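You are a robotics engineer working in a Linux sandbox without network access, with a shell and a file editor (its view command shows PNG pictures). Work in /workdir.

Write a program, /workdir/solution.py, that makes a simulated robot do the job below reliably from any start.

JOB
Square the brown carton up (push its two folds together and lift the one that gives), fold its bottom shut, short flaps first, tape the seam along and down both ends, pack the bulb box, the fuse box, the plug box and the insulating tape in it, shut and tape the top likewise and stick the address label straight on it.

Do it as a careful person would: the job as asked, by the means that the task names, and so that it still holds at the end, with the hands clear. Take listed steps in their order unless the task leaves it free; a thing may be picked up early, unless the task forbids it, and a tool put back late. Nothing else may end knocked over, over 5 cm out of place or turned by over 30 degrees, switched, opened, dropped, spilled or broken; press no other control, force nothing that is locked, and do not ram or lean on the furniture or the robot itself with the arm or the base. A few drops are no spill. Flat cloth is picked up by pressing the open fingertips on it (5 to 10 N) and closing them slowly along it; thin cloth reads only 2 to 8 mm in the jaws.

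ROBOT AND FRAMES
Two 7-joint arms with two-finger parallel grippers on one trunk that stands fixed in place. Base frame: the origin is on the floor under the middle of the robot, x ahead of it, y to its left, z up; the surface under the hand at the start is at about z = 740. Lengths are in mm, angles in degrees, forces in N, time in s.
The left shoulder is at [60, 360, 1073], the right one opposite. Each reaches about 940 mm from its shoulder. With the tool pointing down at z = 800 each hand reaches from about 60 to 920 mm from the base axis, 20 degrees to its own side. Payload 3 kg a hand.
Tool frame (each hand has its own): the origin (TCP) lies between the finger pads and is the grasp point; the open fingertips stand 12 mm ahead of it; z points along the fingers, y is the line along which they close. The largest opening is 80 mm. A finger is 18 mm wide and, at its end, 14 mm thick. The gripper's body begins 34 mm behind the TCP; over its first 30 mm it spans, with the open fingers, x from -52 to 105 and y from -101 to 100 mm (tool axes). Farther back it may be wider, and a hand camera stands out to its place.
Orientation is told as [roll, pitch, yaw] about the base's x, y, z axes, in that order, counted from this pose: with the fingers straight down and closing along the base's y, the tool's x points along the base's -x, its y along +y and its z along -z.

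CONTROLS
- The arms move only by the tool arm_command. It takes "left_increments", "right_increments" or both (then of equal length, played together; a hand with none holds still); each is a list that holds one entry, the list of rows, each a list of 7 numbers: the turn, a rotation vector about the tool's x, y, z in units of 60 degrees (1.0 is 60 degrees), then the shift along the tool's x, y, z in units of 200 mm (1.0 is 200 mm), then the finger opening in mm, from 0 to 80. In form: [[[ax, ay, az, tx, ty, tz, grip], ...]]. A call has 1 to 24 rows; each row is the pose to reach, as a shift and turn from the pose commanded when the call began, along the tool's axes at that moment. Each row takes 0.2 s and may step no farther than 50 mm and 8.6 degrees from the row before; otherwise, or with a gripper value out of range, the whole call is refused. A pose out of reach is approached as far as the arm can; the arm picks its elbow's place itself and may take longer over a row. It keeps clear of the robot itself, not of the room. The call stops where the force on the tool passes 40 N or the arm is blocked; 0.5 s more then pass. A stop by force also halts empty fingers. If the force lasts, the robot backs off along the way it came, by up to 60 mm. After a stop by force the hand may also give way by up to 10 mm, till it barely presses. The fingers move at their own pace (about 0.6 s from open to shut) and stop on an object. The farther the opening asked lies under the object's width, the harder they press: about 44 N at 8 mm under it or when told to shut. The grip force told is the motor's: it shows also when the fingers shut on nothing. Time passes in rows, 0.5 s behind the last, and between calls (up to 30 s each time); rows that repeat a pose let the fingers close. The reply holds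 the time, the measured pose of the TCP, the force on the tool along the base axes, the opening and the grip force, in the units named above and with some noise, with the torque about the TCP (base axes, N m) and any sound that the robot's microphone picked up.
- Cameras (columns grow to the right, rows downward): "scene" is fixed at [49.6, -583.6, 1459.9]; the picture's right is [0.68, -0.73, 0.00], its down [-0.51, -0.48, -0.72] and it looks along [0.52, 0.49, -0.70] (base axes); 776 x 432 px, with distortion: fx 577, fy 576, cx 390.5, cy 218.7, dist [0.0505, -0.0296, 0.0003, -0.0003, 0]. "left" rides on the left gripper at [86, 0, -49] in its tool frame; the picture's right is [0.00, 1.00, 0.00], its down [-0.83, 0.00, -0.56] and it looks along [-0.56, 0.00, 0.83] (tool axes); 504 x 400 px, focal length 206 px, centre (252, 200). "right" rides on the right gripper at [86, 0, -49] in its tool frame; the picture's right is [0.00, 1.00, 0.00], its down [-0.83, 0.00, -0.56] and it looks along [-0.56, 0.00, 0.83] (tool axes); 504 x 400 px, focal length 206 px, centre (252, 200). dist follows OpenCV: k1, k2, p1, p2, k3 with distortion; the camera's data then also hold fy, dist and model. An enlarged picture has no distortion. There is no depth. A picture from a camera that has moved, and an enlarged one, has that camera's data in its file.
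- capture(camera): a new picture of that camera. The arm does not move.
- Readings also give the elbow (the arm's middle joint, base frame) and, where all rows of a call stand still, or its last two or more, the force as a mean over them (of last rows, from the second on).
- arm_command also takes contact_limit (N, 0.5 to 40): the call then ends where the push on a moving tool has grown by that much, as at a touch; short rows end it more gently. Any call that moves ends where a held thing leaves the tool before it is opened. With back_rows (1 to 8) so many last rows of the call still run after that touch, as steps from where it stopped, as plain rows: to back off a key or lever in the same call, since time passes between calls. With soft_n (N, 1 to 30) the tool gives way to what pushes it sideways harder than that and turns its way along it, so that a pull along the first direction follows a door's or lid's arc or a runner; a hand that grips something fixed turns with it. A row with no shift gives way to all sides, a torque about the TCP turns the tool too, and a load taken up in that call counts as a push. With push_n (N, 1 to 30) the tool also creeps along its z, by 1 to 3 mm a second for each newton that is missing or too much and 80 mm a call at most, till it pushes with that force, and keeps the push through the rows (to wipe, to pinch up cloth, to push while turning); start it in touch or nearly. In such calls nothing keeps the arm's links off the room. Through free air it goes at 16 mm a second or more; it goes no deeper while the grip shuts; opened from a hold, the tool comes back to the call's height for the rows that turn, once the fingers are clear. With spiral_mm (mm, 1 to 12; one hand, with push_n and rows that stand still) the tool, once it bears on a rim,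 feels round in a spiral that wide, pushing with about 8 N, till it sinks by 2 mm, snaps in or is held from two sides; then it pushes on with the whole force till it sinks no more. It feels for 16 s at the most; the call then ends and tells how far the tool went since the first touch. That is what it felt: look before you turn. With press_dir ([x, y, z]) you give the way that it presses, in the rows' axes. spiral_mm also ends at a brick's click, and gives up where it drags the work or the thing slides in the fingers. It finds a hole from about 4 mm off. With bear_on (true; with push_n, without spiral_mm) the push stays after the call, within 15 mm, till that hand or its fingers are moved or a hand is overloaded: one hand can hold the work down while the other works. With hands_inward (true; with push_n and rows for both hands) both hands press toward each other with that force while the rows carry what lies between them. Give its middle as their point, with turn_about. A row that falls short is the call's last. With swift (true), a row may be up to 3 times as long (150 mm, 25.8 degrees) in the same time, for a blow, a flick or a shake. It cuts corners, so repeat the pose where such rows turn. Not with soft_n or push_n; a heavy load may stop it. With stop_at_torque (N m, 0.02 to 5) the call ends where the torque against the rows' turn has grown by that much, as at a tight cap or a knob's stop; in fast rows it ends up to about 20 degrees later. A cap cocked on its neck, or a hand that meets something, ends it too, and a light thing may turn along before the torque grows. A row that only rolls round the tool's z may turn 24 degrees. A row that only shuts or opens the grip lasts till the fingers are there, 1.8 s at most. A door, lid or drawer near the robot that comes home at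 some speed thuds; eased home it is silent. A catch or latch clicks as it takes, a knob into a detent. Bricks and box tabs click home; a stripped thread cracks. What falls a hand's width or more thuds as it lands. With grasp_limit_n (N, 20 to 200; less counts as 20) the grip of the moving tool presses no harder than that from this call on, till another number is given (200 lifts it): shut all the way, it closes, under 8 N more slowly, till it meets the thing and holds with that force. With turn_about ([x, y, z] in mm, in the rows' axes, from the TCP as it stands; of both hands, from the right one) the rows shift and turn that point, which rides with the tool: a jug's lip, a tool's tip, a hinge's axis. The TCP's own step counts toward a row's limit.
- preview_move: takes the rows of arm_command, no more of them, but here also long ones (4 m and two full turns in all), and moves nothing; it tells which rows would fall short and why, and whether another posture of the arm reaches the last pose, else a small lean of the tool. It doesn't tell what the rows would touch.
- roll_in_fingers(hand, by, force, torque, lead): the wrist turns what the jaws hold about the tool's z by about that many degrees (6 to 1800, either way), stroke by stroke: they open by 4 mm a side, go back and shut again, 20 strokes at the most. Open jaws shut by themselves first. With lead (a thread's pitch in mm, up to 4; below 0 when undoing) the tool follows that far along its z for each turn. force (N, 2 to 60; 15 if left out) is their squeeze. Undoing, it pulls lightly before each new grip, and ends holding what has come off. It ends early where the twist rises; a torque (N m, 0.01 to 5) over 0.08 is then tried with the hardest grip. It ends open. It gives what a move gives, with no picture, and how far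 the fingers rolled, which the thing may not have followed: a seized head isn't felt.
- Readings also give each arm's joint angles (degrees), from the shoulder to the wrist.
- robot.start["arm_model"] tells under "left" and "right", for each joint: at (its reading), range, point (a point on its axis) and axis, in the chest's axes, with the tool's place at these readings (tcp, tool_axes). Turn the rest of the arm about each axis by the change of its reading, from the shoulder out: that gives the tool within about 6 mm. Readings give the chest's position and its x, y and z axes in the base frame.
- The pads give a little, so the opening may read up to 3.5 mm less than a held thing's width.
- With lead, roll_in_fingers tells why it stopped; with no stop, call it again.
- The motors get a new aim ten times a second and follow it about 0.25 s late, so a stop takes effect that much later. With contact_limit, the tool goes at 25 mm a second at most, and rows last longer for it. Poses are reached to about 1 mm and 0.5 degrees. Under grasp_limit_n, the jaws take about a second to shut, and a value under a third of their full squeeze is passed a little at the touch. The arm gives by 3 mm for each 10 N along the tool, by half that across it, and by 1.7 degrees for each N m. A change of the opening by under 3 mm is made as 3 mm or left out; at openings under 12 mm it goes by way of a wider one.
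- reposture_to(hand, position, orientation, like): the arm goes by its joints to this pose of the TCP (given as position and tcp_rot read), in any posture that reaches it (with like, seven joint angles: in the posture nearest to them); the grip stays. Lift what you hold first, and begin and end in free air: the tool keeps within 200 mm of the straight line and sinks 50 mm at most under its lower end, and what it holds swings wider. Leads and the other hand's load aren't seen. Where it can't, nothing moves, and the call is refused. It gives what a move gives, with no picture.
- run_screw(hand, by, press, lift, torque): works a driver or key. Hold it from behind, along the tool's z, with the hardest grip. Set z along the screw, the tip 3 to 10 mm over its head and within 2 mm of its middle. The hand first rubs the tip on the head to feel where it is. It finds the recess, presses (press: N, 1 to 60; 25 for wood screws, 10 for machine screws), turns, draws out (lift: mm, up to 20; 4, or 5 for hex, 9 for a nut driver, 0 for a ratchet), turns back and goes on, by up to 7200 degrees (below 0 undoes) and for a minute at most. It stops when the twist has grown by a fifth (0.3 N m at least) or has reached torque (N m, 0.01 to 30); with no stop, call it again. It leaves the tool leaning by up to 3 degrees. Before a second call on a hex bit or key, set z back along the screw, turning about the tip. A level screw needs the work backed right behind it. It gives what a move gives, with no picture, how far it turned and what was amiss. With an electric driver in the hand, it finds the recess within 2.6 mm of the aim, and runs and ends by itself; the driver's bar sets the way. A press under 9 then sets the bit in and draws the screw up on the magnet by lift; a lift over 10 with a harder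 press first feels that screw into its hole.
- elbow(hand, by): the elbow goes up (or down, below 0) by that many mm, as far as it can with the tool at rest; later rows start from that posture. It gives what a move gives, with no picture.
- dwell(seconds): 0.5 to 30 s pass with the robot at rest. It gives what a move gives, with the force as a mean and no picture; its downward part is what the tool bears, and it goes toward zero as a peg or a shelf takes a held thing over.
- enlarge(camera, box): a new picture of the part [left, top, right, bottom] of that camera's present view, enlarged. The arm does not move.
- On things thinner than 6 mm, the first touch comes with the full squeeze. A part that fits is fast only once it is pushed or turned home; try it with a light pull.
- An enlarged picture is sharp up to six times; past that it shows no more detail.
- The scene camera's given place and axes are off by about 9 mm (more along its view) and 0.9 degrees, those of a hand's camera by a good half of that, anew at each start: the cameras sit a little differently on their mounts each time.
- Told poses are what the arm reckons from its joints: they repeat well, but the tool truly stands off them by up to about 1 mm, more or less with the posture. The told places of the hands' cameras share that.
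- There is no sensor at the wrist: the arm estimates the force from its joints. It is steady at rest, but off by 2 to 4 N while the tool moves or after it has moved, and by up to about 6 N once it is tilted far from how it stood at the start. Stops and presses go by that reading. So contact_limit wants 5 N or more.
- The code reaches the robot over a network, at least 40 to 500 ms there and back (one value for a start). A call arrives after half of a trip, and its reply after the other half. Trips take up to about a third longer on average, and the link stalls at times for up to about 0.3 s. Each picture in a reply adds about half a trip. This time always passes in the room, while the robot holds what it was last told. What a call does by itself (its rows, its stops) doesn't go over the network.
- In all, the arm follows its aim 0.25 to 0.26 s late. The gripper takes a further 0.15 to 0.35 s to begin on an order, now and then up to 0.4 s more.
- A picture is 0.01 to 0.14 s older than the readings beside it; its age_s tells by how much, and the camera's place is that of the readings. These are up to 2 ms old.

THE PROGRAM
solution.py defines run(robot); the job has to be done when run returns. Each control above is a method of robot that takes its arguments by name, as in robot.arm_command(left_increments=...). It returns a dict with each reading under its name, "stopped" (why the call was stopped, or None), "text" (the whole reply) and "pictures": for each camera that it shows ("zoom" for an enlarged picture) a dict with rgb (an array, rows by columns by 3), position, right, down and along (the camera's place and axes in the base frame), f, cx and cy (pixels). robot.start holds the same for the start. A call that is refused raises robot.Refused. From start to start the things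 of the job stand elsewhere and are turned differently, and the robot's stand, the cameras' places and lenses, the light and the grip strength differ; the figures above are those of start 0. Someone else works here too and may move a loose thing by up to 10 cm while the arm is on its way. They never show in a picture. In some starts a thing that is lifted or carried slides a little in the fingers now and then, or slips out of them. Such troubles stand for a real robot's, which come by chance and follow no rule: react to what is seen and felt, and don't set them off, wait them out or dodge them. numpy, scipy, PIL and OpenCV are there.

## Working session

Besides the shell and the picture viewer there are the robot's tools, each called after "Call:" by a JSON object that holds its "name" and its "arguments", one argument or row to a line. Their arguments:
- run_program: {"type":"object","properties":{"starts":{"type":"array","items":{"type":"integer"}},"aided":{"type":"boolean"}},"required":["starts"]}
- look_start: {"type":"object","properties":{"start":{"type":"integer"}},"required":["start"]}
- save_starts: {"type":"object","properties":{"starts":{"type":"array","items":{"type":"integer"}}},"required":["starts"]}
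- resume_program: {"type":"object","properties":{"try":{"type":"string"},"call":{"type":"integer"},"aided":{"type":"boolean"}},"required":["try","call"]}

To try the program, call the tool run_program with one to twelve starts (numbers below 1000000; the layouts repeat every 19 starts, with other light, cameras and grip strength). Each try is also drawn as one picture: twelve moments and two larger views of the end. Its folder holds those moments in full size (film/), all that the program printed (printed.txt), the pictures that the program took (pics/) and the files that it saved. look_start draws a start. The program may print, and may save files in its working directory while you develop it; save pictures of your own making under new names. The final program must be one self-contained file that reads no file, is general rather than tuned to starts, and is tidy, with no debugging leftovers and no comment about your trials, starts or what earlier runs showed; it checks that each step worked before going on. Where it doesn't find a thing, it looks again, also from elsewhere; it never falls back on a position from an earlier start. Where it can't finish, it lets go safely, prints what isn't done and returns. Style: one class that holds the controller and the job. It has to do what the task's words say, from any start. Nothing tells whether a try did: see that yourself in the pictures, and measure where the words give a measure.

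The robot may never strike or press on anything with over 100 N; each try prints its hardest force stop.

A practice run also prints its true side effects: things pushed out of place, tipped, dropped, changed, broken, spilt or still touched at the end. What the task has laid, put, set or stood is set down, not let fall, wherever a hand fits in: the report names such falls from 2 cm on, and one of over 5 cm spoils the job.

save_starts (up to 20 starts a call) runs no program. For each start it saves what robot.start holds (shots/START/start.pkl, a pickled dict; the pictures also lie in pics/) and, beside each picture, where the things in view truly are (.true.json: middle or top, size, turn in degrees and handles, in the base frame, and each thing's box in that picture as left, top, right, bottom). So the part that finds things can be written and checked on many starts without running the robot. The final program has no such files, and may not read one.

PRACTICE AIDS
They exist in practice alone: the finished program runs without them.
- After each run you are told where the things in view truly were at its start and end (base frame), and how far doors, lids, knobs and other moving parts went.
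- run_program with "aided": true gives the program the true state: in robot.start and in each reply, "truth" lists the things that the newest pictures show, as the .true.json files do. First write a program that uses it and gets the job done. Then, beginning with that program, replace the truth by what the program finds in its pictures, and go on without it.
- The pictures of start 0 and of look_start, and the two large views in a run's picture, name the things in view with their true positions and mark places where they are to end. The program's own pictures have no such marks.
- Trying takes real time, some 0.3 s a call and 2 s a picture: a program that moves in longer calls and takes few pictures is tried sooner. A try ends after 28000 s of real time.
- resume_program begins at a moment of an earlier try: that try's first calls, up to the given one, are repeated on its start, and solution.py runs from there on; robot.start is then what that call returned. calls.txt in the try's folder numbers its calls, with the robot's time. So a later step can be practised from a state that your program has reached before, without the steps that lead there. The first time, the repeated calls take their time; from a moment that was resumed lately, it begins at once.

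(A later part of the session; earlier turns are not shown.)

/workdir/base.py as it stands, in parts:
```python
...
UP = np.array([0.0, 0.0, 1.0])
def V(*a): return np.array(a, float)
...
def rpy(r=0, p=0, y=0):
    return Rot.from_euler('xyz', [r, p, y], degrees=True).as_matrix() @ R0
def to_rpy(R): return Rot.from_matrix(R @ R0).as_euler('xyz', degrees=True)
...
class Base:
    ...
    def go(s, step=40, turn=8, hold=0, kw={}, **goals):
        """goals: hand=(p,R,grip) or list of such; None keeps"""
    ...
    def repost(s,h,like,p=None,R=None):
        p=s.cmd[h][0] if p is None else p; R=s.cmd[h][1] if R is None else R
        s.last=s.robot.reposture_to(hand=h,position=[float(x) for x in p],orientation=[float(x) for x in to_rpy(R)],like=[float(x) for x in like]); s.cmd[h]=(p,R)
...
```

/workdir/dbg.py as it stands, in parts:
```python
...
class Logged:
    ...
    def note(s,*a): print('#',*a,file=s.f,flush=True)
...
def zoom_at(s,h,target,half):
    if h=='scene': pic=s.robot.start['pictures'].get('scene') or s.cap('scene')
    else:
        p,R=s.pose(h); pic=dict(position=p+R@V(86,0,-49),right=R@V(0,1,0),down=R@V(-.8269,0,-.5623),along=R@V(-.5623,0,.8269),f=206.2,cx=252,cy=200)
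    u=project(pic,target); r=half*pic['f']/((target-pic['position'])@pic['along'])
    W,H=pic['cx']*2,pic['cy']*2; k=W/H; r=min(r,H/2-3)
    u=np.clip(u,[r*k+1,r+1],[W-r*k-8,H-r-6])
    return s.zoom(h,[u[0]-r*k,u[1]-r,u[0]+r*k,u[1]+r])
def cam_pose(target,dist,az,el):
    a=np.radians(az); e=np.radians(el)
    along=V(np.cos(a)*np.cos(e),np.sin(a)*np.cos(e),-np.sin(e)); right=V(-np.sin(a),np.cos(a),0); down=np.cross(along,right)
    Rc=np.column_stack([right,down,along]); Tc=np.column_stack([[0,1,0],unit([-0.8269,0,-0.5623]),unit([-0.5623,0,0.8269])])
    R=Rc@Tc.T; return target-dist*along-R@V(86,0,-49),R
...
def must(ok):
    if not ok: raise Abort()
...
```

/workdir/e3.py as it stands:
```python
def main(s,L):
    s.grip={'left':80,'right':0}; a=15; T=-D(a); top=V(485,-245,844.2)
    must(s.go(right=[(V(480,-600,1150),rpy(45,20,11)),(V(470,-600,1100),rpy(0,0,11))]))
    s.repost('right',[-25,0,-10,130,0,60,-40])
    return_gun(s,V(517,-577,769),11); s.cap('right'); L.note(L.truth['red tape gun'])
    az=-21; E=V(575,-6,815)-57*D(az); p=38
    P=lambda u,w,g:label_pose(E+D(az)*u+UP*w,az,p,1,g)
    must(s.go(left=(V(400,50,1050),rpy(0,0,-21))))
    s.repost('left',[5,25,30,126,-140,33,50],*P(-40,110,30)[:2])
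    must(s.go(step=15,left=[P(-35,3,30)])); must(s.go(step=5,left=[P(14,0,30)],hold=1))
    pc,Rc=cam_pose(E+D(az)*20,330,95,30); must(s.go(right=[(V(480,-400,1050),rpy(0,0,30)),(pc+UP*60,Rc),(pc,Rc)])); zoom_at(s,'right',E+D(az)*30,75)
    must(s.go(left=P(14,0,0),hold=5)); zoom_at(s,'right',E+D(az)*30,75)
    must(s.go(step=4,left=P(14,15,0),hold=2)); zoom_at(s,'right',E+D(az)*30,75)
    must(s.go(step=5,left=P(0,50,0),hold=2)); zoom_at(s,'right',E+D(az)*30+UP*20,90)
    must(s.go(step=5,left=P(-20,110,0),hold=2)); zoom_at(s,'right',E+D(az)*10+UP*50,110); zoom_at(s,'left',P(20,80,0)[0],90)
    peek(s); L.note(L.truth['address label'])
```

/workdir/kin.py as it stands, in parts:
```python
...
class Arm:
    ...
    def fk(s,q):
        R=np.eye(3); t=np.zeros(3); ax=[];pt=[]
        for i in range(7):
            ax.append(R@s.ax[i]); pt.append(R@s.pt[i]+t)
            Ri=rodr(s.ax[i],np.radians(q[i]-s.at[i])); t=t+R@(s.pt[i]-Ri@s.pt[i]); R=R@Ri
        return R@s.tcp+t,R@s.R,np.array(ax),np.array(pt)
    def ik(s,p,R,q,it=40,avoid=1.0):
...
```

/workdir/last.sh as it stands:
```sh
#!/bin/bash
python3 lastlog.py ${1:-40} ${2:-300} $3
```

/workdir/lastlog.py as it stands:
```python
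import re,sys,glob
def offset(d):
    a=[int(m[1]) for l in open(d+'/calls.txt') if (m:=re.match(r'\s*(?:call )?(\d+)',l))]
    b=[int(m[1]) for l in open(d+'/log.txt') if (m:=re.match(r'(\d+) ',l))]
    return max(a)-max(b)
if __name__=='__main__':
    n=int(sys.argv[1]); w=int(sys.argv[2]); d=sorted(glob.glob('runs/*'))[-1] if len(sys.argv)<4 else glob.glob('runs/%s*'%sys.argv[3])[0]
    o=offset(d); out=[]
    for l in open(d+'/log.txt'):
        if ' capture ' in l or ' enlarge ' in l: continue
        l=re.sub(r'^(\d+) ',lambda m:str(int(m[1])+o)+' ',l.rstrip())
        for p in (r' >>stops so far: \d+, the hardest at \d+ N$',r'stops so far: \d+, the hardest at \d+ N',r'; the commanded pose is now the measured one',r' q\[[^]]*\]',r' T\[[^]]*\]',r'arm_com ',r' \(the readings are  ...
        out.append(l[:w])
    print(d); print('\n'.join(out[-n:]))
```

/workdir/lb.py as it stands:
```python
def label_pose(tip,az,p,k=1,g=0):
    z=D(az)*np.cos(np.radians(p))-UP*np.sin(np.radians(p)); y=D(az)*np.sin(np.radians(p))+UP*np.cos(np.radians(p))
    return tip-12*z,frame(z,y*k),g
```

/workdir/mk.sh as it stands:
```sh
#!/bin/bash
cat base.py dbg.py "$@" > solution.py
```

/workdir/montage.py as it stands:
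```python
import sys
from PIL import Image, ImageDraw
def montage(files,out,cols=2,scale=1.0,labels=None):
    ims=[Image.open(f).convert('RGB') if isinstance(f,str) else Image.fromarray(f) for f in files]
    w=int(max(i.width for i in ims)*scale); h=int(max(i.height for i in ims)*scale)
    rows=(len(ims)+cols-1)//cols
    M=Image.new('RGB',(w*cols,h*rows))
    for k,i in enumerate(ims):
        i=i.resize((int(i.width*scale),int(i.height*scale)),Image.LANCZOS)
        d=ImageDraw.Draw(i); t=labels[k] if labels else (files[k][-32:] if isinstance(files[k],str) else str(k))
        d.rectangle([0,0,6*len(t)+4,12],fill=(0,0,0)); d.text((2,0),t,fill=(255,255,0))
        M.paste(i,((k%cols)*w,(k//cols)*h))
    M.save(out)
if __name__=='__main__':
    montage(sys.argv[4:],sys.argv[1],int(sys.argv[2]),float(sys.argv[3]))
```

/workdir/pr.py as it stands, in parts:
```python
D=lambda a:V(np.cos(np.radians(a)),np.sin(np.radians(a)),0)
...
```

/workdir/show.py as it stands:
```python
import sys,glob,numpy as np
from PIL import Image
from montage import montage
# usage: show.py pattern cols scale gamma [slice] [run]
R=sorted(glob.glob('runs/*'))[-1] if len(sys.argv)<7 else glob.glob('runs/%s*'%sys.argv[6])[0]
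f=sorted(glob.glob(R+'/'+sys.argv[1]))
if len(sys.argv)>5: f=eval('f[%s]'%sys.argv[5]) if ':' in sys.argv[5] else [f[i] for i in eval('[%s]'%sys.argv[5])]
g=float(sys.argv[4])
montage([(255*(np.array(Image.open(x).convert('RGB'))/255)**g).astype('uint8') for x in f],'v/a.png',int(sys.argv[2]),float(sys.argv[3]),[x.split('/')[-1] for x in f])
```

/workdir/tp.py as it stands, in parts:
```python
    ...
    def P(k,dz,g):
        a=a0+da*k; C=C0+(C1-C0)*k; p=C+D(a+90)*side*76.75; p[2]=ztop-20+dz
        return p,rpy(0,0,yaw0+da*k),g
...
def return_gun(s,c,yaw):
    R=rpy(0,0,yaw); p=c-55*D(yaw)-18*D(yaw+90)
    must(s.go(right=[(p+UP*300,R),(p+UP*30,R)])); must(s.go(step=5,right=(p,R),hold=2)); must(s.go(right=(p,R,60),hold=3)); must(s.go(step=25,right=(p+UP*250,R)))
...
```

Call:
{"name": "resume_program", "arguments": {
  "try": "050_start15",
  "call": 328,
  "aided": true
}}

```text
start 15: the program ran to its end; ended at 897 s after 2 calls; force stops 0; side effects: none; picture: runs/052_start15/film.png
truly, at the start (base frame, mm): brown carton middle [427.0, -180.0, 742.0], turned -83.0 degrees; bulb box middle [330.0, 7.0, 760.0], turned -36.0 degrees; brown carton inside top [383.0, -186.0, 818.0], turned -83.0 degrees; fuse box middle [395.0, 105.0, 752.0], turned -99.0 degrees; plug box middle [560.0, 116.0, 760.0], turned -168.0 degrees; insulating tape middle [430.0, 17.0, 749.0], turned 88.0 degrees; address label middle [575.0, -6.0, 815.0], turned -111.0 degrees; label feeder middle [599.0, -15.0, 777.0], turned -111.0 degrees; brown carton back top flap middle [533.0, -319.0, 751.0], turned to 0.0 degrees (shut 90.0, open 0.0); brown carton back wall middle [445.0, -329.0, 751.0], turned to 178.0 degrees (shut 90.0, open 0.0); box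 file middle [813.0, 65.0, 890.0], turned -88.0 degrees; brown carton right top flap middle [533.0, -354.0, 744.0], turned to -0.0 degrees (shut 90.0, open 0.0); brown carton right wall middle [449.0, -364.0, 744.0], turned to 2.0 degrees (shut 90.0, open 0.0); brown carton back bottom flap middle [356.0, -340.0, 751.0], turned to 0.0 degrees (shut 90.0, open 0.0); brown carton right bottom flap middle [364.0, -374.0, 744.0], turned to -0.0 degrees (shut 90.0, open 0.0); brown carton front top flap middle [515.0, -170.0, 742.0], turned to 0.0 degrees (shut 90.0, open 0.0)
truly, at the end (base frame, mm): brown carton middle [465.0, -171.0, 792.0], turned 15.0 degrees; address label middle [575.0, -6.0, 815.0], turned -111.0 degrees; brown carton back top flap middle [498.0, -282.0, 843.0], turned to 90.3 degrees (shut 90.0, open 0.0); brown carton front top flap middle [474.0, -208.0, 843.0], turned to 90.3 degrees (shut 90.0, open 0.0); brown carton left top flap middle [414.0, -263.0, 839.0], turned to 90.6 degrees (shut 90.0, open 0.0); brown carton right wall middle [594.0, -217.0, 792.0], turned to 88.5 degrees (shut 90.0, open 0.0); brown carton back wall middle [507.0, -319.0, 792.0], turned to 91.5 degrees (shut 90.0, open 0.0); brown carton left wall middle [378.0, -274.0, 792.0], turned to 88.5 degrees (shut 90.0, open 0.0); label feeder middle [599.0, -15.0, 777.0], turned -111.0 degrees; carton leaflet middle [809.0, -280.0, 873.0], turned -92.0 degrees; red tape gun middle [399.0, -735.0, 769.0], turned -23.0 degrees; box file middle [813.0, 65.0, 890.0], turned -88.0 degrees
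truly, parts that move: brown carton back top flap turns from 90 (shut) to 0 (open) degrees: 0 at the start, 0 to 90.3 on the way, 90.3 at the end; brown carton back wall turns from 90 (shut) to 0 (open) degrees: 178 at the start, 91.5 to 178 on the way, 91.5 at the end; brown carton right top flap turns from 90 (shut) to 0 (open) degrees: -0 at the start, -0 to 90.8 on the way, 90.8 at the end; brown carton right wall turns from 90 (shut) to 0 (open) degrees: 2 at the start, 2 to 88.5 on the way, 88.5 at the end; brown carton back bottom flap turns from 90 (shut) to 0 (open) degrees: 0 at the start, 0 to 0 on the way, 0 at the end; brown carton right bottom flap turns from 90 (shut) to 0 (open) degrees: -0 at the start, -0 to -0 on the way, -0 at the end; brown carton front top flap turns from 90 (shut) to 0 (open) degrees: 0 at the start, 0 to 90.3 on the way, 90.3 at the end; brown carton left wall turns from 90 (shut) to 0 (open) degrees: 88.5 at the start, 88.5 to 88.5 on the way, 88.5 at the end
```

```bash
cd /workdir && ./last.sh 24 330; python3 show.py 'pics/*zoom.png' 3 1.0 0.8 -6:
```

```text
runs/052_start15
329 t896.7  stopped in row 16 (right hand): the held thing left the tool |r [472.6 -599.4 1112.9] [10.3 4.7 9.6] F[0.1 -0.5 0.6] w0.0 g26 >>heard: thud /  / stopped in row 16 (right hand): the held thing left the tool
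# ABORT
#  bt90 bw92 ft90 lt91 lw88 rw88 ([465.0, -171.0, 792.0], 15.0, 90) [('rw', [594.0, -217.0, 792.0]), ('bw', [507.0, -319.0, 792.0])]Traceback (most recent call last):
  File "/workdir/show.py", line 9, in <module>
    montage([(255*(np.array(Image.open(x).convert('RGB'))/255)**g).astype('uint8') for x in f],'v/a.png',int(sys.argv[2]),float(sys.argv[3]),[x.split('/')[-1] for x in f])
    ~~~~~~~^^^^^^^^^^^^^^^^^^^^^^^^^^^^^^^^^^^^^^^^^^^^^^^^^^^^^^^^^^^^^^^^^^^^^^^^^^^^^^^^^^^^^^^^^^^^^^^^^^^^^^^^^^^^^^^^^^^^^^^^^^^^^^^^^^^^^^^^^^^^^^^^^^^^^^^^^^^^^^^^
  File "/workdir/montage.py", line 5, in montage
    w=int(max(i.width for i in ims)*scale); h=int(max(i.height for i in ims)*scale)
          ~~~^^^^^^^^^^^^^^^^^^^^^^
ValueError: max() iterable argument is empty
```

View /workdir/v/a.png

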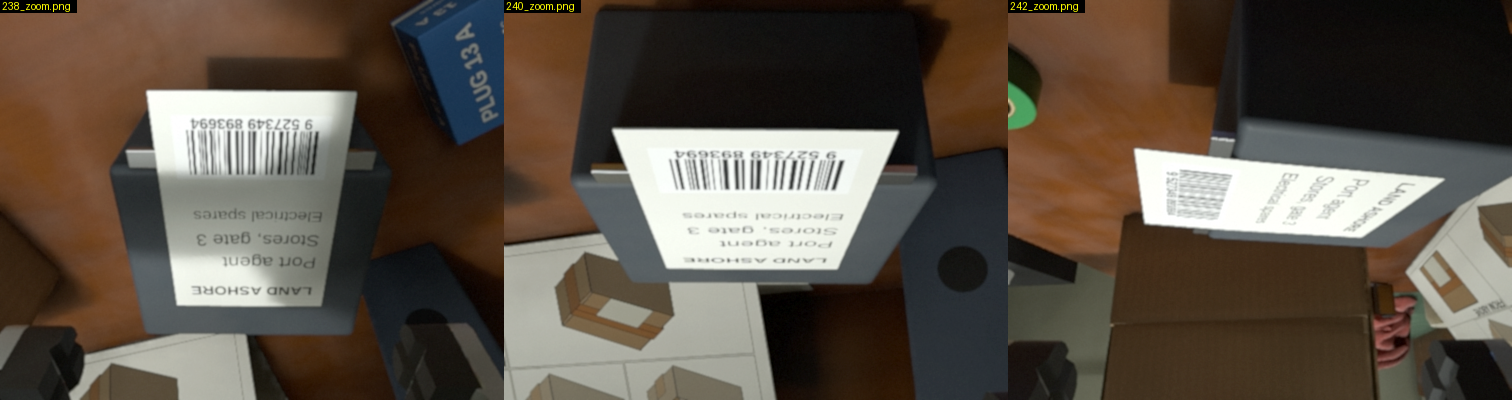

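View /workdir/runs/052_start15/film.png

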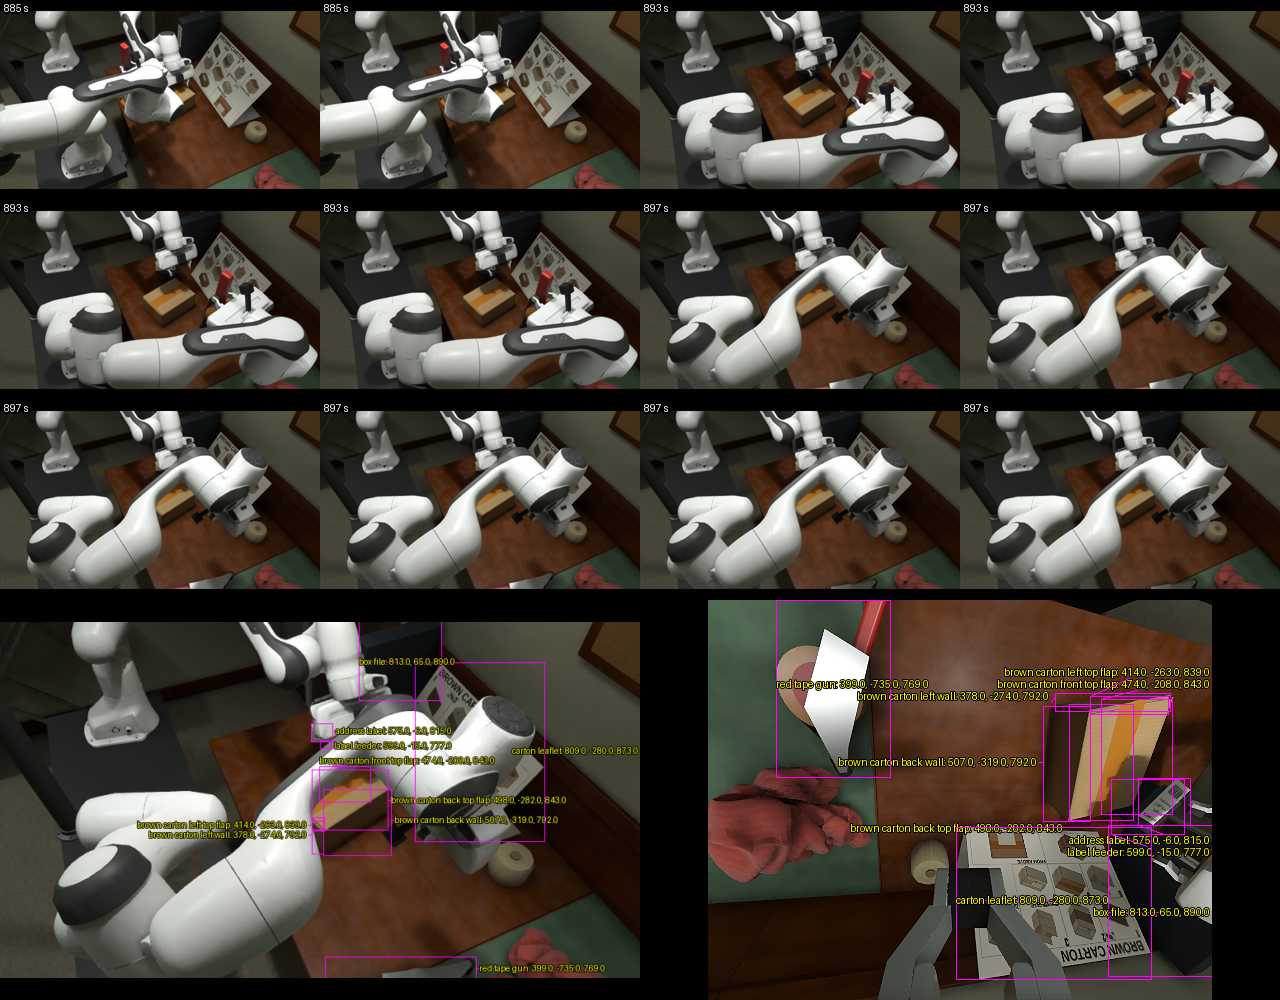

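```bash
cd /workdir && ./last.sh 12 330 050; sed -n '/^def main/,$p' runs/042_start15/solution.py;  ./last.sh 12 330 042
```

```text
runs/050_start15
326 t890.3   |r [379.3 -400.6 1208.2] [69.3 90.0 -5.7] F[-0.6 -0.6 -3.9] w22.1 g33
327 t892.9   |r [479.8 -600.3 1208.1] [119.3 90.0 44.3] F[-1.7 -0.3 -6.9] w22.1 g33
# off bt90 bw92 fb90 ft90 lb90 lt91 lw88 rb90 rt91 rw88 ([465.0, -171.0, 792.0], 15.0, 90) [('rw', [594.0, -217.0, 792.0]), ('bw', [507.0, -319.0, 792.0])]
331 t895.5   |l [610.7 -185.4 918.7] [-0.1 -7.9 -117.9] F[-0.5 0.0 -1.0] w79.8 g0
333 t899.3   |l [327.0 -252.5 921.3] [0.0 -14.1 -25.1] F[0.0 1.4 1.2] w79.8 g0
def main(s,L):
    a=18.5; s.grip['right']=0
    p,R=s.cmd['left']; must(s.go(left=[(p+UP*60,R),(V(450,0,1080),rpy(0,0,-40))]))
    return_gun(s,V(517,-577,769),11); peek(s,'scene','gun back')
    C0=V(498,-243,865.5); Ca=V(450,-272,865.5); C1=V(450,-270,853.5); C2=V(490,-260,795.5)
    flip90(s,C0,Ca,a,(0,0),20,20,74.5,(125.5,0))
    flip90(s,Ca,C1,a,(0,0),68,-22,74.5,(125.5,113.5)); peek(s,'scene','on end')
    flip90(s,C1,C2,a,(-30,32),68,-22,74.5,(113.5,55.5)); peek(s,'scene','upright')
runs/042_start15
160 t476.8   |l [461.4 -133.5 867.1] [-27.8 -42.8 -51.9] F[0.3 1.9 0.9] w79.8 g0 |r [534.9 -351.6 867.8] [27.4 -42.6 89.4] F[-0.5 0.9 0.2] w80.1 g0
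161 t479.2   |l [469.8 -154.3 866.3] [-27.7 -42.4 -52.0] F[-2.5 11.3 0.4] w79.8 g0 |r [527.9 -331.5 867.8] [27.2 -42.4 89.4] F[1.3 -10.6 0.0] w80.1 g0
162 t481.8   |l [421.6 -183.4 876.9] [-27.6 -42.5 -52.1] F[-1.0 11.2 0.3] w79.8 g0 |r [480.7 -360.1 878.3] [27.2 -42.4 89.4] F[3.1 -11.9 1.5] w80.1 g0
# air bb90 bw92 fb90 lb91 lw88 rb92 rt1 rw88 ([479.0, -181.0, 866.0], -161.0, 90) [('rw', [395.0, -290.0, 866.0]), ('bw', [524.0, -328.0, 866.0])]
164 t483.5   |l [421.8 -183.5 865.9] [-27.6 -42.4 -52.1] F[-1.8 10.9 1.0] w79.8 g0 |r [480.3 -360.8 867.9] [27.3 -42.3 89.4] F[3.0 -8.4 1.1] w80.1 g0
165 t485.3   |l [414.5 -162.5 867.5] [-27.7 -42.6 -51.9] F[-0.1 0.2 -0.5] w79.8 g0 |r [487.0 -381.4 867.6] [27.3 -42.5 89.4] F[-0.4 -0.5 1.0] w80.1 g0
166 t486.9   |l [410.7 -152.9 997.2] [-27.7 -42.4 -51.9] F[0.7 1.7 0.1] w79.8 g0 |r [489.9 -390.3 998.2] [27.6 -42.4 89.1] F[0.5 -0.1 -0.4] w80.1 g0
167 t490.0   |l [414.5 -162.5 866.1] [-74.4 -15.8 -27.7] F[0.7 2.5 0.4] w79.8 g0 |r [487.2 -380.4 866.9] [74.3 -15.4 64.6] F[-0.3 -0.4 0.1] w80.1 g0
168 t492.4   |l [422.3 -183.2 866.0] [-74.4 -15.8 -27.8] F[-3.9 12.5 1.6] w79.6 g0 |r [480.6 -360.5 866.7] [74.3 -15.4 64.6] F[4.8 -10.6 -0.3] w80.1 g0
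169 t497.6  stopped in row 24 (right hand): the force on the tool passed its limit at 56 N |l [418.8 -185.7 921.7] [4.1 -47.5 -74.7] F[-1.0 1.9 1.0] w79.8 g0 |r [478.9 -361.0 921.9] [-3.4 -47.1 111.0] F[0.4 -2.7 3.6] w79.8 g0 >> / stopped in row 24 (right hand): the force on the tool passed its limit at 56 N
# ABORT
#  bb90 bt2 bw92 fb90 lb91 lw88 rb92 rt1 rw88 ([479.0, -180.0, 866.0], -161.0, 90) [('rw', [398.0, -290.0, 866.0]), ('bw', [527.0, -326.0, 866.0])]
```

```bash
cd /workdir; python3 - <<'E'
s=open('e3.py').read()
a=s.index("    must(s.go(right=[(V(480,-600,1150)"); b=s.index("    az=-21")
s=s[:a]+"    s.grip['right']=80; s.repost('right',[-25,0,-10,130,0,60,-40],V(470,-560,1100),rpy(0,0,11))\n"+s[b:]
open('e3.py','w').write(s)
E
./mk.sh pr.py tp.py pk.py lb.py e3.py
```

```text
(no output)
```

Call:
{"name": "resume_program", "arguments": {
  "try": "052_start15",
  "call": 330,
  "aided": true
}}

```text
start 15: the program crashed; ended at 898 s after 1 calls; force stops 0; side effects: tape gun is still touched; picture: runs/053_start15/film.png
truly, at the start (base frame, mm): brown carton middle [427.0, -180.0, 742.0], turned -83.0 degrees; bulb box middle [330.0, 7.0, 760.0], turned -36.0 degrees; brown carton inside top [383.0, -186.0, 818.0], turned -83.0 degrees; fuse box middle [395.0, 105.0, 752.0], turned -99.0 degrees; plug box middle [560.0, 116.0, 760.0], turned -168.0 degrees; insulating tape middle [430.0, 17.0, 749.0], turned 88.0 degrees; address label middle [575.0, -6.0, 815.0], turned -111.0 degrees; label feeder middle [599.0, -15.0, 777.0], turned -111.0 degrees; brown carton back top flap middle [533.0, -319.0, 751.0], turned to 0.0 degrees (shut 90.0, open 0.0); brown carton back wall middle [445.0, -329.0, 751.0], turned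 to 178.0 degrees (shut 90.0, open 0.0); box file middle [813.0, 65.0, 890.0], turned -88.0 degrees; brown carton right top flap middle [533.0, -354.0, 744.0], turned to -0.0 degrees (shut 90.0, open 0.0); brown carton right wall middle [449.0, -364.0, 744.0], turned to 2.0 degrees (shut 90.0, open 0.0); brown carton back bottom flap middle [356.0, -340.0, 751.0], turned to 0.0 degrees (shut 90.0, open 0.0); brown carton right bottom flap middle [364.0, -374.0, 744.0], turned to -0.0 degrees (shut 90.0, open 0.0); brown carton front top flap middle [515.0, -170.0, 742.0], turned to 0.0 degrees (shut 90.0, open 0.0)
truly, at the end (base frame, mm): brown carton middle [465.0, -171.0, 792.0], turned 15.0 degrees; address label middle [575.0, -6.0, 815.0], turned -111.0 degrees; red tape gun middle [521.0, -572.0, 1100.0], turned 11.0 degrees; brown carton back top flap middle [498.0, -282.0, 843.0], turned to 90.3 degrees (shut 90.0, open 0.0); brown carton front top flap middle [474.0, -208.0, 843.0], turned to 90.3 degrees (shut 90.0, open 0.0); brown carton left top flap middle [414.0, -263.0, 839.0], turned to 90.6 degrees (shut 90.0, open 0.0); brown carton right wall middle [594.0, -217.0, 792.0], turned to 88.5 degrees (shut 90.0, open 0.0); brown carton back wall middle [507.0, -319.0, 792.0], turned to 91.5 degrees (shut 90.0, open 0.0); brown carton left wall middle [378.0, -274.0, 792.0], turned to 88.5 degrees (shut 90.0, open 0.0); label feeder middle [599.0, -15.0, 777.0], turned -111.0 degrees; carton leaflet middle [809.0, -280.0, 873.0], turned -92.0 degrees; box file middle [813.0, 65.0, 890.0], turned -88.0 degrees
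truly, parts that move: brown carton back top flap turns from 90 (shut) to 0 (open) degrees: 0 at the start, 0 to 90.3 on the way, 90.3 at the end; brown carton back wall turns from 90 (shut) to 0 (open) degrees: 178 at the start, 91.5 to 178 on the way, 91.5 at the end; brown carton right top flap turns from 90 (shut) to 0 (open) degrees: -0 at the start, -0 to -0 on the way, -0 at the end; brown carton right wall turns from 90 (shut) to 0 (open) degrees: 2 at the start, 2 to 88.5 on the way, 88.5 at the end; brown carton back bottom flap turns from 90 (shut) to 0 (open) degrees: 0 at the start, 0 to 0 on the way, 0 at the end; brown carton right bottom flap turns from 90 (shut) to 0 (open) degrees: -0 at the start, -0 to -0 on the way, -0 at the end; brown carton front top flap turns from 90 (shut) to 0 (open) degrees: 0 at the start, 0 to 90.3 on the way, 90.3 at the end; brown carton left wall turns from 90 (shut) to 0 (open) degrees: 88.5 at the start, 88.5 to 88.5 on the way, 88.5 at the end
Traceback (most recent call last):
  File "solution.py", line 151, in run
    try: main(s,L)
         ~~~~^^^^^
  File "solution.py", line 276, in main
    s.grip['right']=80; s.repost('right',[-25,0,-10,130,0,60,-40],V(470,-560,1100),rpy(0,0,11))
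                        ~~~~~~~~^^^^^^^^^^^^^^^^^^^^^^^^^^^^^^^^^^^^^^^^^^^^^^^^^^^^^^^^^^^^^^^
  File "solution.py", line 68, in repost
    s.last=s.robot.reposture_to(hand=h,position=[float(x) for x in p],orientation=[float(x) for x in to_rpy(R)],like=[float(x) for x in like]); s.cmd[h]=(p,R)
           ~~~~~~~~~~~~~~~~~~~~^^^^^^^^^^^^^^^^^^^^^^^^^^^^^^^^^^^^^^^^^^^^^^^^^^^^^^^^^^^^^^^^^^^^^^^^^^^^^^^^^^^^^^^^^^^^^^^^^^^^^^^^^^^^^^^
  File "solution.py", line 101, in call
    try: r=fn(**kw)
           ~~^^^^^^
Refused: it found no way there; nothing moved
```

```bash
cd /workdir && ./last.sh 24 330; python3 show.py 'pics/*zoom.png' 3 1.0 0.8 -6:
```

```text
runs/053_start15
330 reposture_to EXC it found no way there; nothing movedTraceback (most recent call last):
  File "/workdir/show.py", line 9, in <module>
    montage([(255*(np.array(Image.open(x).convert('RGB'))/255)**g).astype('uint8') for x in f],'v/a.png',int(sys.argv[2]),float(sys.argv[3]),[x.split('/')[-1] for x in f])
    ~~~~~~~^^^^^^^^^^^^^^^^^^^^^^^^^^^^^^^^^^^^^^^^^^^^^^^^^^^^^^^^^^^^^^^^^^^^^^^^^^^^^^^^^^^^^^^^^^^^^^^^^^^^^^^^^^^^^^^^^^^^^^^^^^^^^^^^^^^^^^^^^^^^^^^^^^^^^^^^^^^^^^^^
  File "/workdir/montage.py", line 5, in montage
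    w=int(max(i.width for i in ims)*scale); h=int(max(i.height for i in ims)*scale)
          ~~~^^^^^^^^^^^^^^^^^^^^^^
ValueError: max() iterable argument is empty
```

```bash
cd /workdir && sed -n '3,29p' kin.py > jm.py && cat >> jm.py <<'E'
def jmove(s,h,like,p,R,stp=35):
    A=Arm(s.robot.start,h); q0=V(*s.last[h+'_joint angles']); q1,e=A.ik(p,R,V(*like),avoid=0); n=int(np.abs(q1-q0).max()/stp)+1
    for i in range(1,n+1):
        q=q0+(q1-q0)*i/n; P,Q=A.fk(q)[:2]
        if i==n: P,Q=p,R
        s.repost(h,q,P,Q)
E
python3 - <<'E'
s=open('e3.py').read()
a=s.index("    s.grip['right']=80; s.repost"); b=s.index("    az=-21")
s=s[:a]+"    jmove(s,'right',[-25,0,-10,130,0,60,-40],V(470,-600,1100),rpy(0,0,11)); return_gun(s,V(517,-577,769),11)\n"+s[b:]
s=s.replace("s.repost('left',[5,25,30,126,-140,33,50],*P(-40,110,30)[:2])","jmove(s,'left',[5,25,30,126,-140,33,50],*P(-40,110,30)[:2])")
open('e3.py','w').write(s)
E
./mk.sh pr.py tp.py pk.py lb.py jm.py e3.py; cat dry.py; python3 -c "
from kin import *
A=ARM['right']; q0=V(-128,47,113,126,-43,80,-8); q1=V(-22,-14,-8,129,-2,64,-40)
for t in np.linspace(0,1,6): p,R=A.fk(q0+(q1-q0)*t)[:2]; print(p.round(),to_rpy(R).round())
"; grep -c . runs/053_start15/calls.txt
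```

```text
"""dry run of solution.py on the kinematic model: python3 dry.py run call [start]"""
import sys,re,glob,io,builtins,numpy as np,pickle
from kin import *
import kin
from lastlog import offset
import os
PARENT=[(x.split(':')[0],int(x.split(':')[1])) for x in os.environ.get('PAR','').split()]
def state(run,call):
    q={h:ARM[h].at.copy() for h in ARM}; w={h:80. for h in ARM}
    if run=='-': return q,w
    d=glob.glob('runs/%s*'%run)[0]; call-=offset(d)
    if PARENT: q,w=state(*PARENT.pop())
    for l in open(d+'/log.txt'):
        m=re.match(r'(\d+) ',l)
        if not m or int(m[1])>call: continue
        for m in re.finditer(r'\|([lr]) .*? w([\d.-]+) g\S+ q\[([^]]*)\]',l):
            h='left' if m[1]=='l' else 'right'; q[h]=V(*map(float,m[3].split())); w[h]=float(m[2])
    return q,w
class Fake:
    class Refused(Exception): pass
    def __init__(s,q,w,T):
        s.q=q; s.w=w; s.O=obstacles(T); s.P={h:ARM[h].fk(q[h])[:2] for h in q}; s.n=0; s.t=0; s.start=s.reply(); s.start['arm_model']=ST['arm_model']
    def reply(s):
        r=dict(time=round(s.t,1),stopped=None,text='',pictures={})
        for h in s.q:
            r.update({h+'_position':list(s.P[h][0].round(1)),h+'_tcp_rot':list(to_rpy(s.P[h][1]).round(2)),h+'_force':[0,0,0],h+'_torque':[0,0,0],h+'_gripper_width':s.w[h],h+'_grip_force':0,h+'_joint angles':list(s.q[h])})
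        r['chest position']=ST['chest position']; r['chest axes']=ST['chest axes']
        return r
    def arm_command(s,**k):
        s.n+=1; P0=dict(s.P); worst={}; gap=1e9
        rows={h:k[h+'_increments'][0] for h in s.q if h+'_increments' in k}; N=len(next(iter(rows.values()))); s.t+=N*.2+.6
        for i in range(N):
            for h in rows:
                a=V(*rows[h][i]); p=P0[h][0]+P0[h][1]@a[3:6]*200; R=P0[h][1]@Rot.from_rotvec(np.radians(a[:3]*60)).as_matrix()
                if np.linalg.norm(p-s.P[h][0])>50.01 or np.degrees(Rot.from_matrix(R@s.P[h][1].T).magnitude())>8.61: print('STEP too long',s.n,i)
                s.q[h],e=ARM[h].ik(p,R,s.q[h],it=14,avoid=.3); s.P[h]=(p,R); s.w[h]=a[6]
                m=ARM[h].margin(s.q[h]); c=clearance(h,p,R,a[6],s.q[h],s.O)[0]
                o=worst.setdefault(h,[0,(999,0),(999,'')]); o[0]=max(o[0],e); o[1]=min(o[1],(m.min(),int(m.argmin())+1)); o[2]=min(o[2],c[:2])
            gap=min(gap,armgap(s.q['left'],s.q['right']))
        if ALL or gap<15 or any(o[0]>2 or o[1][0]<4 or o[2][0]<3 for o in worst.values()):
            print(s.n,'gap %.0f'%gap,*[f"| {h[0]} {s.P[h][0].round()} {to_rpy(s.P[h][1]).round()} err {o[0]:.0f} marg {o[1][0]:.0f}(j{o[1][1]}) clear {o[2]} q{s.q[h].round().astype(int)}" for h,o in worst.items()])
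        return s.reply()
    def reposture_to(s,hand,position,orientation,like=None):
        s.n+=1; s.t+=3; p=V(*position); R=rpy(*orientation); s.q[hand],e=ARM[hand].ik(p,R,V(*like),avoid=0); s.P[hand]=(p,R); print(s.n,'reposture',e,s.q[hand].round()); return s.reply()
    def dwell(s,seconds): s.n+=1; s.t+=seconds; return s.reply()
    def capture(s,camera): s.n+=1; r=s.reply(); r['pictures']={camera:ST['pictures'][camera]}; return r
    def enlarge(s,camera,box): s.n+=1; r=s.reply(); r['pictures']={'zoom':None}; return r
if __name__=='__main__':
    ALL='all' in sys.argv; a=[x for x in sys.argv[1:] if x!='all']
    q,w=state(a[0],int(a[1])); F=Fake(q,w,things(int(a[2]) if len(a)>2 else 15))
    G={}; exec(open('solution.py').read().replace("open('log.txt','w')","open('/tmp/drylog.txt','w')"),G); G['DRY']=True; G['Logged']._t=lambda s,r:s.truth.update({k.replace('brown carton ',''):dict(v,n=-1) for k,v in things(15).items()}); G['run'](F); print('dry ok',F.n,'calls',round(F.t),'s')
[ 471. -603. 1100.] [ 0. -0. 11.]
[ 477. -556.  971.] [10. 15. 19.]
[ 457. -553.  915.] [12. 25. 20.]
[ 451. -578.  933.] [ 7. 26. 16.]
[ 464. -597. 1008.] [ 1. 17. 12.]
[ 472. -603. 1106.] [-0. -1. 11.]
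330
```

```bash
cd /workdir && sed -i 's/        if i==n: P,Q=p,R/        P=P*0+s0+(p-s0)*i\/n\n        if i==n: Q=R/; s/    for i in range(1,n+1):\n        q=q0/XX/' jm.py && sed -i 's/n=int(np.abs(q1-q0).max()\/stp)+1$/n=int(np.abs(q1-q0).max()\/stp)+1; s0=s.cmd[h][0]/' jm.py && tail -8 jm.py && ./mk.sh pr.py tp.py pk.py lb.py jm.py e3.py
```

```text
        return q,np.linalg.norm(p-P)+3*np.degrees(Rot.from_matrix(R@Q.T).magnitude())
def jmove(s,h,like,p,R,stp=35):
    A=Arm(s.robot.start,h); q0=V(*s.last[h+'_joint angles']); q1,e=A.ik(p,R,V(*like),avoid=0); n=int(np.abs(q1-q0).max()/stp)+1; s0=s.cmd[h][0]
    for i in range(1,n+1):
        q=q0+(q1-q0)*i/n; P,Q=A.fk(q)[:2]
        P=P*0+s0+(p-s0)*i/n
        if i==n: Q=R
        s.repost(h,q,P,Q)
```

Call:
{"name": "resume_program", "arguments": {
  "try": "053_start15",
  "call": 330,
  "aided": true
}}

```text
start 15: the program ran to its end; ended at 945 s after 28 calls; force stops 0; side effects: parcel label is still touched; picture: runs/054_start15/film.png
truly, at the start (base frame, mm): brown carton middle [427.0, -180.0, 742.0], turned -83.0 degrees; bulb box middle [330.0, 7.0, 760.0], turned -36.0 degrees; brown carton inside top [383.0, -186.0, 818.0], turned -83.0 degrees; fuse box middle [395.0, 105.0, 752.0], turned -99.0 degrees; plug box middle [560.0, 116.0, 760.0], turned -168.0 degrees; insulating tape middle [430.0, 17.0, 749.0], turned 88.0 degrees; address label middle [575.0, -6.0, 815.0], turned -111.0 degrees; label feeder middle [599.0, -15.0, 777.0], turned -111.0 degrees; brown carton back top flap middle [533.0, -319.0, 751.0], turned to 0.0 degrees (shut 90.0, open 0.0); brown carton back wall middle [445.0, -329.0, 751.0], turned to 178.0 degrees (shut 90.0, open 0.0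); box file middle [813.0, 65.0, 890.0], turned -88.0 degrees; brown carton right top flap middle [533.0, -354.0, 744.0], turned to -0.0 degrees (shut 90.0, open 0.0); brown carton right wall middle [449.0, -364.0, 744.0], turned to 2.0 degrees (shut 90.0, open 0.0); brown carton back bottom flap middle [356.0, -340.0, 751.0], turned to 0.0 degrees (shut 90.0, open 0.0); brown carton right bottom flap middle [364.0, -374.0, 744.0], turned to -0.0 degrees (shut 90.0, open 0.0); brown carton front top flap middle [515.0, -170.0, 742.0], turned to 0.0 degrees (shut 90.0, open 0.0)
truly, at the end (base frame, mm): brown carton middle [465.0, -171.0, 792.0], turned 15.0 degrees; address label middle [529.0, 12.0, 892.0], turned -111.0 degrees; brown carton right top flap middle [557.0, -227.0, 839.0], turned to 90.8 degrees (shut 90.0, open 0.0); brown carton front top flap middle [474.0, -208.0, 843.0], turned to 90.3 degrees (shut 90.0, open 0.0); brown carton back top flap middle [498.0, -282.0, 843.0], turned to 90.3 degrees (shut 90.0, open 0.0); brown carton right wall middle [594.0, -217.0, 792.0], turned to 88.5 degrees (shut 90.0, open 0.0); label feeder middle [599.0, -15.0, 777.0], turned -111.0 degrees; brown carton left top flap middle [414.0, -263.0, 839.0], turned to 90.6 degrees (shut 90.0, open 0.0); brown carton back wall middle [507.0, -319.0, 792.0], turned to 91.5 degrees (shut 90.0, open 0.0); brown carton front bottom flap middle [474.0, -208.0, 742.0], turned to 90.0 degrees (shut 90.0, open 0.0); brown carton left wall middle [378.0, -274.0, 792.0], turned to 88.5 degrees (shut 90.0, open 0.0); carton leaflet middle [809.0, -280.0, 873.0], turned -92.0 degrees; box file middle [813.0, 65.0, 890.0], turned -88.0 degrees; red tape gun middle [518.0,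 -578.0, 769.0], turned 11.0 degrees
truly, parts that move: brown carton back top flap turns from 90 (shut) to 0 (open) degrees: 0 at the start, 0 to 90.3 on the way, 90.3 at the end; brown carton back wall turns from 90 (shut) to 0 (open) degrees: 178 at the start, 91.5 to 178 on the way, 91.5 at the end; brown carton right top flap turns from 90 (shut) to 0 (open) degrees: -0 at the start, -0 to 90.8 on the way, 90.8 at the end; brown carton right wall turns from 90 (shut) to 0 (open) degrees: 2 at the start, 2 to 88.5 on the way, 88.5 at the end; brown carton back bottom flap turns from 90 (shut) to 0 (open) degrees: 0 at the start, 0 to 0 on the way, 0 at the end; brown carton right bottom flap turns from 90 (shut) to 0 (open) degrees: -0 at the start, -0 to -0 on the way, -0 at the end; brown carton front top flap turns from 90 (shut) to 0 (open) degrees: 0 at the start, 0 to 90.3 on the way, 90.3 at the end; brown carton left top flap turns from 90 (shut) to 0 (open) degrees: 90.6 at the start, 90.6 to 90.6 on the way, 90.6 at the end
```

```bash
cd /workdir && ./last.sh 28 330 | sed 's/{.*}//'; python3 show.py 'pics/*zoom.png' 3 1.0 0.8 -6:
```

```text
runs/054_start15
331 repostu t899.2   |r [469.5 -600.4 1100.8] [14.7 
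332 repostu t901.9   |r [469.5 -600.3 1100.8] [17.
333 repostu t903.4   |r [469.8 -600.3 1100.4] [5
334 repostu t904.9   |r [470.1 -600.3 1100.3] [0.0 0.2 11.0] F[0.9 0.1 -3.4] 
335 t907.2   |r [465.9 -605.4 799.6] [-0.1 0.0 11.1] F[-0.4 -0.5 -0.9] w22.1 g33
336 t909.4   |r [466.5 -605.2 770.4] [-0.1 -0.8 11.1] F[0.3 -0.3 0.1] w22.1 g33
337 t911.4   |r [465.8 -605.4 769.2] [-0.1 -0.1 11.1] F[0.9 -0.1 1.3] w60.1 g0
338 t914.0   |r [466.2 -605.2 1019.0] [-0.1 -0.1 11.1] F[-1.2 0.5 0.7] w60.1 g0
339 t916.4   |l [399.7 50.3 1050.0] [-0.1 -0.2 -20.8] F[0.2 -0.2 -0.7] w79.8 g0
340 repostu t918.0 {'hand': 'left', 'position': [415.1229283289066, 46.43009293635407, 1026.4775875407815], 'orientation': [20.0621648606794, -6.768058802886964, -30.689354910119476], 'like': [-1.8041008180562579, -13.964212001501407, 41.44203608759511, 137.2782255437631, -15.100569068584402, 50.6894946557684, 18.927265732574757
341 repostu t919.5 {'hand': 'left', 'position': [430.2458566578132, 42.86018587270815, 1002.9551750815632], 'orientation': [36.76160527378578, -10.581783617364383, -47.15344884354442], 'like': [-0.8082016361125162, -8.928424003002814, 39.784072175190225, 137.75645108752622, -45.4011381371688, 43.3789893115368, 28.054531465149513
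342 repostu t921.0 {'hand': 'left', 'position': [445.36878498671973, 39.29027880906222, 979.4327626223447], 'orientation': [48.613278910734714, -9.918879044353739, -67.58714766754528], 'like': [0.18769754583122555, -3.8926360045042205, 38.126108262785344, 138.23467663128932, -75.7017072057532, 36.0684839673052, 37.18179719772426
343 repostu t922.6 {'hand': 'left', 'position': [460.4917133156263, 35.7203717454163, 955.9103501631264], 'orientation': [53.817841874133286, -5.6298765679713805, -89.29775940251722], 'like': [1.1835967277749675, 1.1431519939943726, 36.468144350380456, 138.71290217505242, -106.0022762743376, 28.75797862307359, 46.30906293029902]
344 repostu t924.1   |l [476.0 32.6 932.1] [52.0
345 t926.4   |l [480.3 30.1 824.9] [52.0 0.1 -110.9] F[1.9 -0.3 2.7] w29.9 g0
346 t929.2   |l [526.4 12.8 822.0] [51.9 0.1 -110.9] F[0.1 0.7 2.1] w29.9 g0
347 t933.2   |r [556.7 -178.7 972.8] [0.2 -25.8 95.1] F[-0.2 -0.9 2.0] w60.1 g0
349 t935.6   |l [526.3 12.7 829.3] [53.3 0.2 -110.9] F[-1.7 2.7 17.2] w3.9 g33
351 t937.7   |l [526.2 12.7 837.7] [51.9 0.1 -110.9] F[1.0 0.6 2.9] w0.3 g33
353 t940.5   |l [512.7 17.6 872.6] [51.9 0.1 -110.9] F[0.7 -1.4 -0.4] w0.3 g33
355 t944.4   |l [494.3 25.1 932.5] [51.9 0.1 -110.9] F[1.4 -0.5 0.9] w0.3 g33
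#  bt90 bw92 fb90 ft90 lt91 lw88 rt91 rw88 ([465.0, -171.0, 792.0], 15.0, 90) [('rw', [594.0, -217.0, 792.0]), ('bw', [507.0, -319.0, 792.0])]
# 
```

View /workdir/v/a.png

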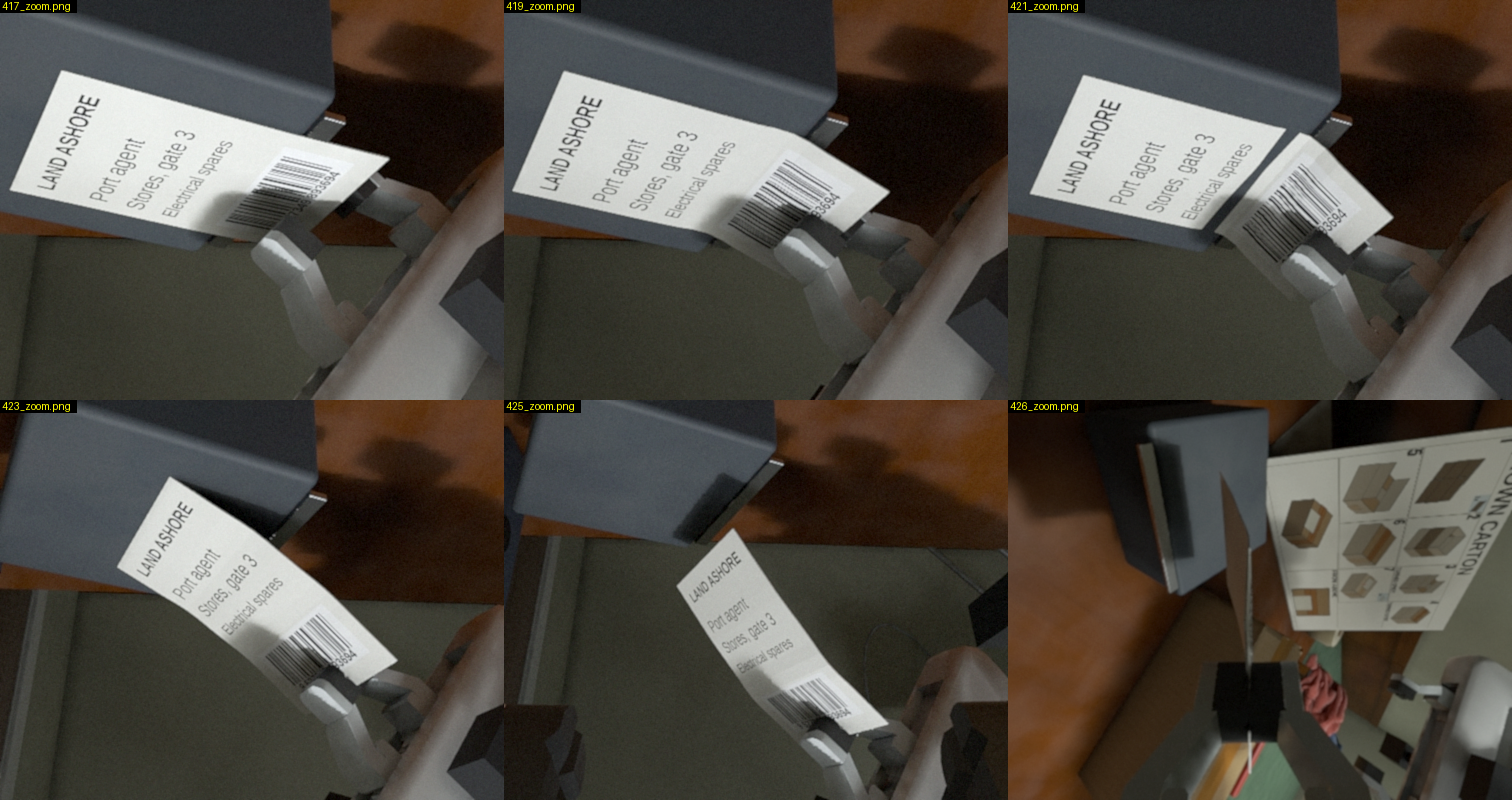

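```bash
cd /workdir && tail -1 runs/054_start15/log.txt
```

```text
# {'name': 'address label', 'centre': [529.0, 12.0, 892.0], 'size': [76.0, 114.0, 0.0], 'yaw': -111.0, 'tilt': 50, 'foot_top_z': [851.0, 934.0], 'n': 28}
```

```bash
cd /workdir && cat > e3.py <<'E'
def main(s,L):
    s.grip={'left':0,'right':60}; a=15; top=V(486,-245,844.2); Lc=top+D(a+90)*37; E=Lc-57*D(a)
    P=lambda u,w,p,g=0:label_pose(E+D(a)*u+UP*w,a,p,1,g)
    pc,Rc=cam_pose(Lc,330,95,32); must(s.go(right=[(V(520,-400,1080),Rc),(pc,Rc)]))
    def see(t):
        zoom_at(s,'right',Lc+UP*20,100); x=L.truth['address label']; c=V(*x['centre'])-Lc; L.note(t,'u v w',round(c@D(a)),round(c@D(a+90)),c[2].round(),x['yaw'],x['tilt'],x['foot_top_z'])
    p,R=s.cmd['left']; must(s.go(step=25,turn=5,left=[(p+UP*60,R),P(48,130,38)]))
    must(s.go(step=6,left=P(48,80,38),hold=1)); see('above')
    must(s.go(step=3,left=P(47,72,38),hold=1)); see('touch')
    must(s.go(step=3,left=[P(36,62,38),P(30,50,40),P(28,38,42)],hold=1)); see('third down')
    must(s.go(step=3,left=[P(23,28,46),P(22.5,18,50)],hold=1)); see('second down')
    must(s.go(left=P(22.5,18,50,12),hold=3)); see('open')
    must(s.go(step=3,left=P(0,45,50,12),hold=1)); see('back')
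    must(s.go(step=8,left=P(-30,100,50,12),hold=1)); see('away')
E
./mk.sh pr.py tp.py pk.py lb.py jm.py e3.py; python3 dry.py 054 355 2>/dev/null | cut -c1-220
```

```text
dry ok 16 calls 23 s
```

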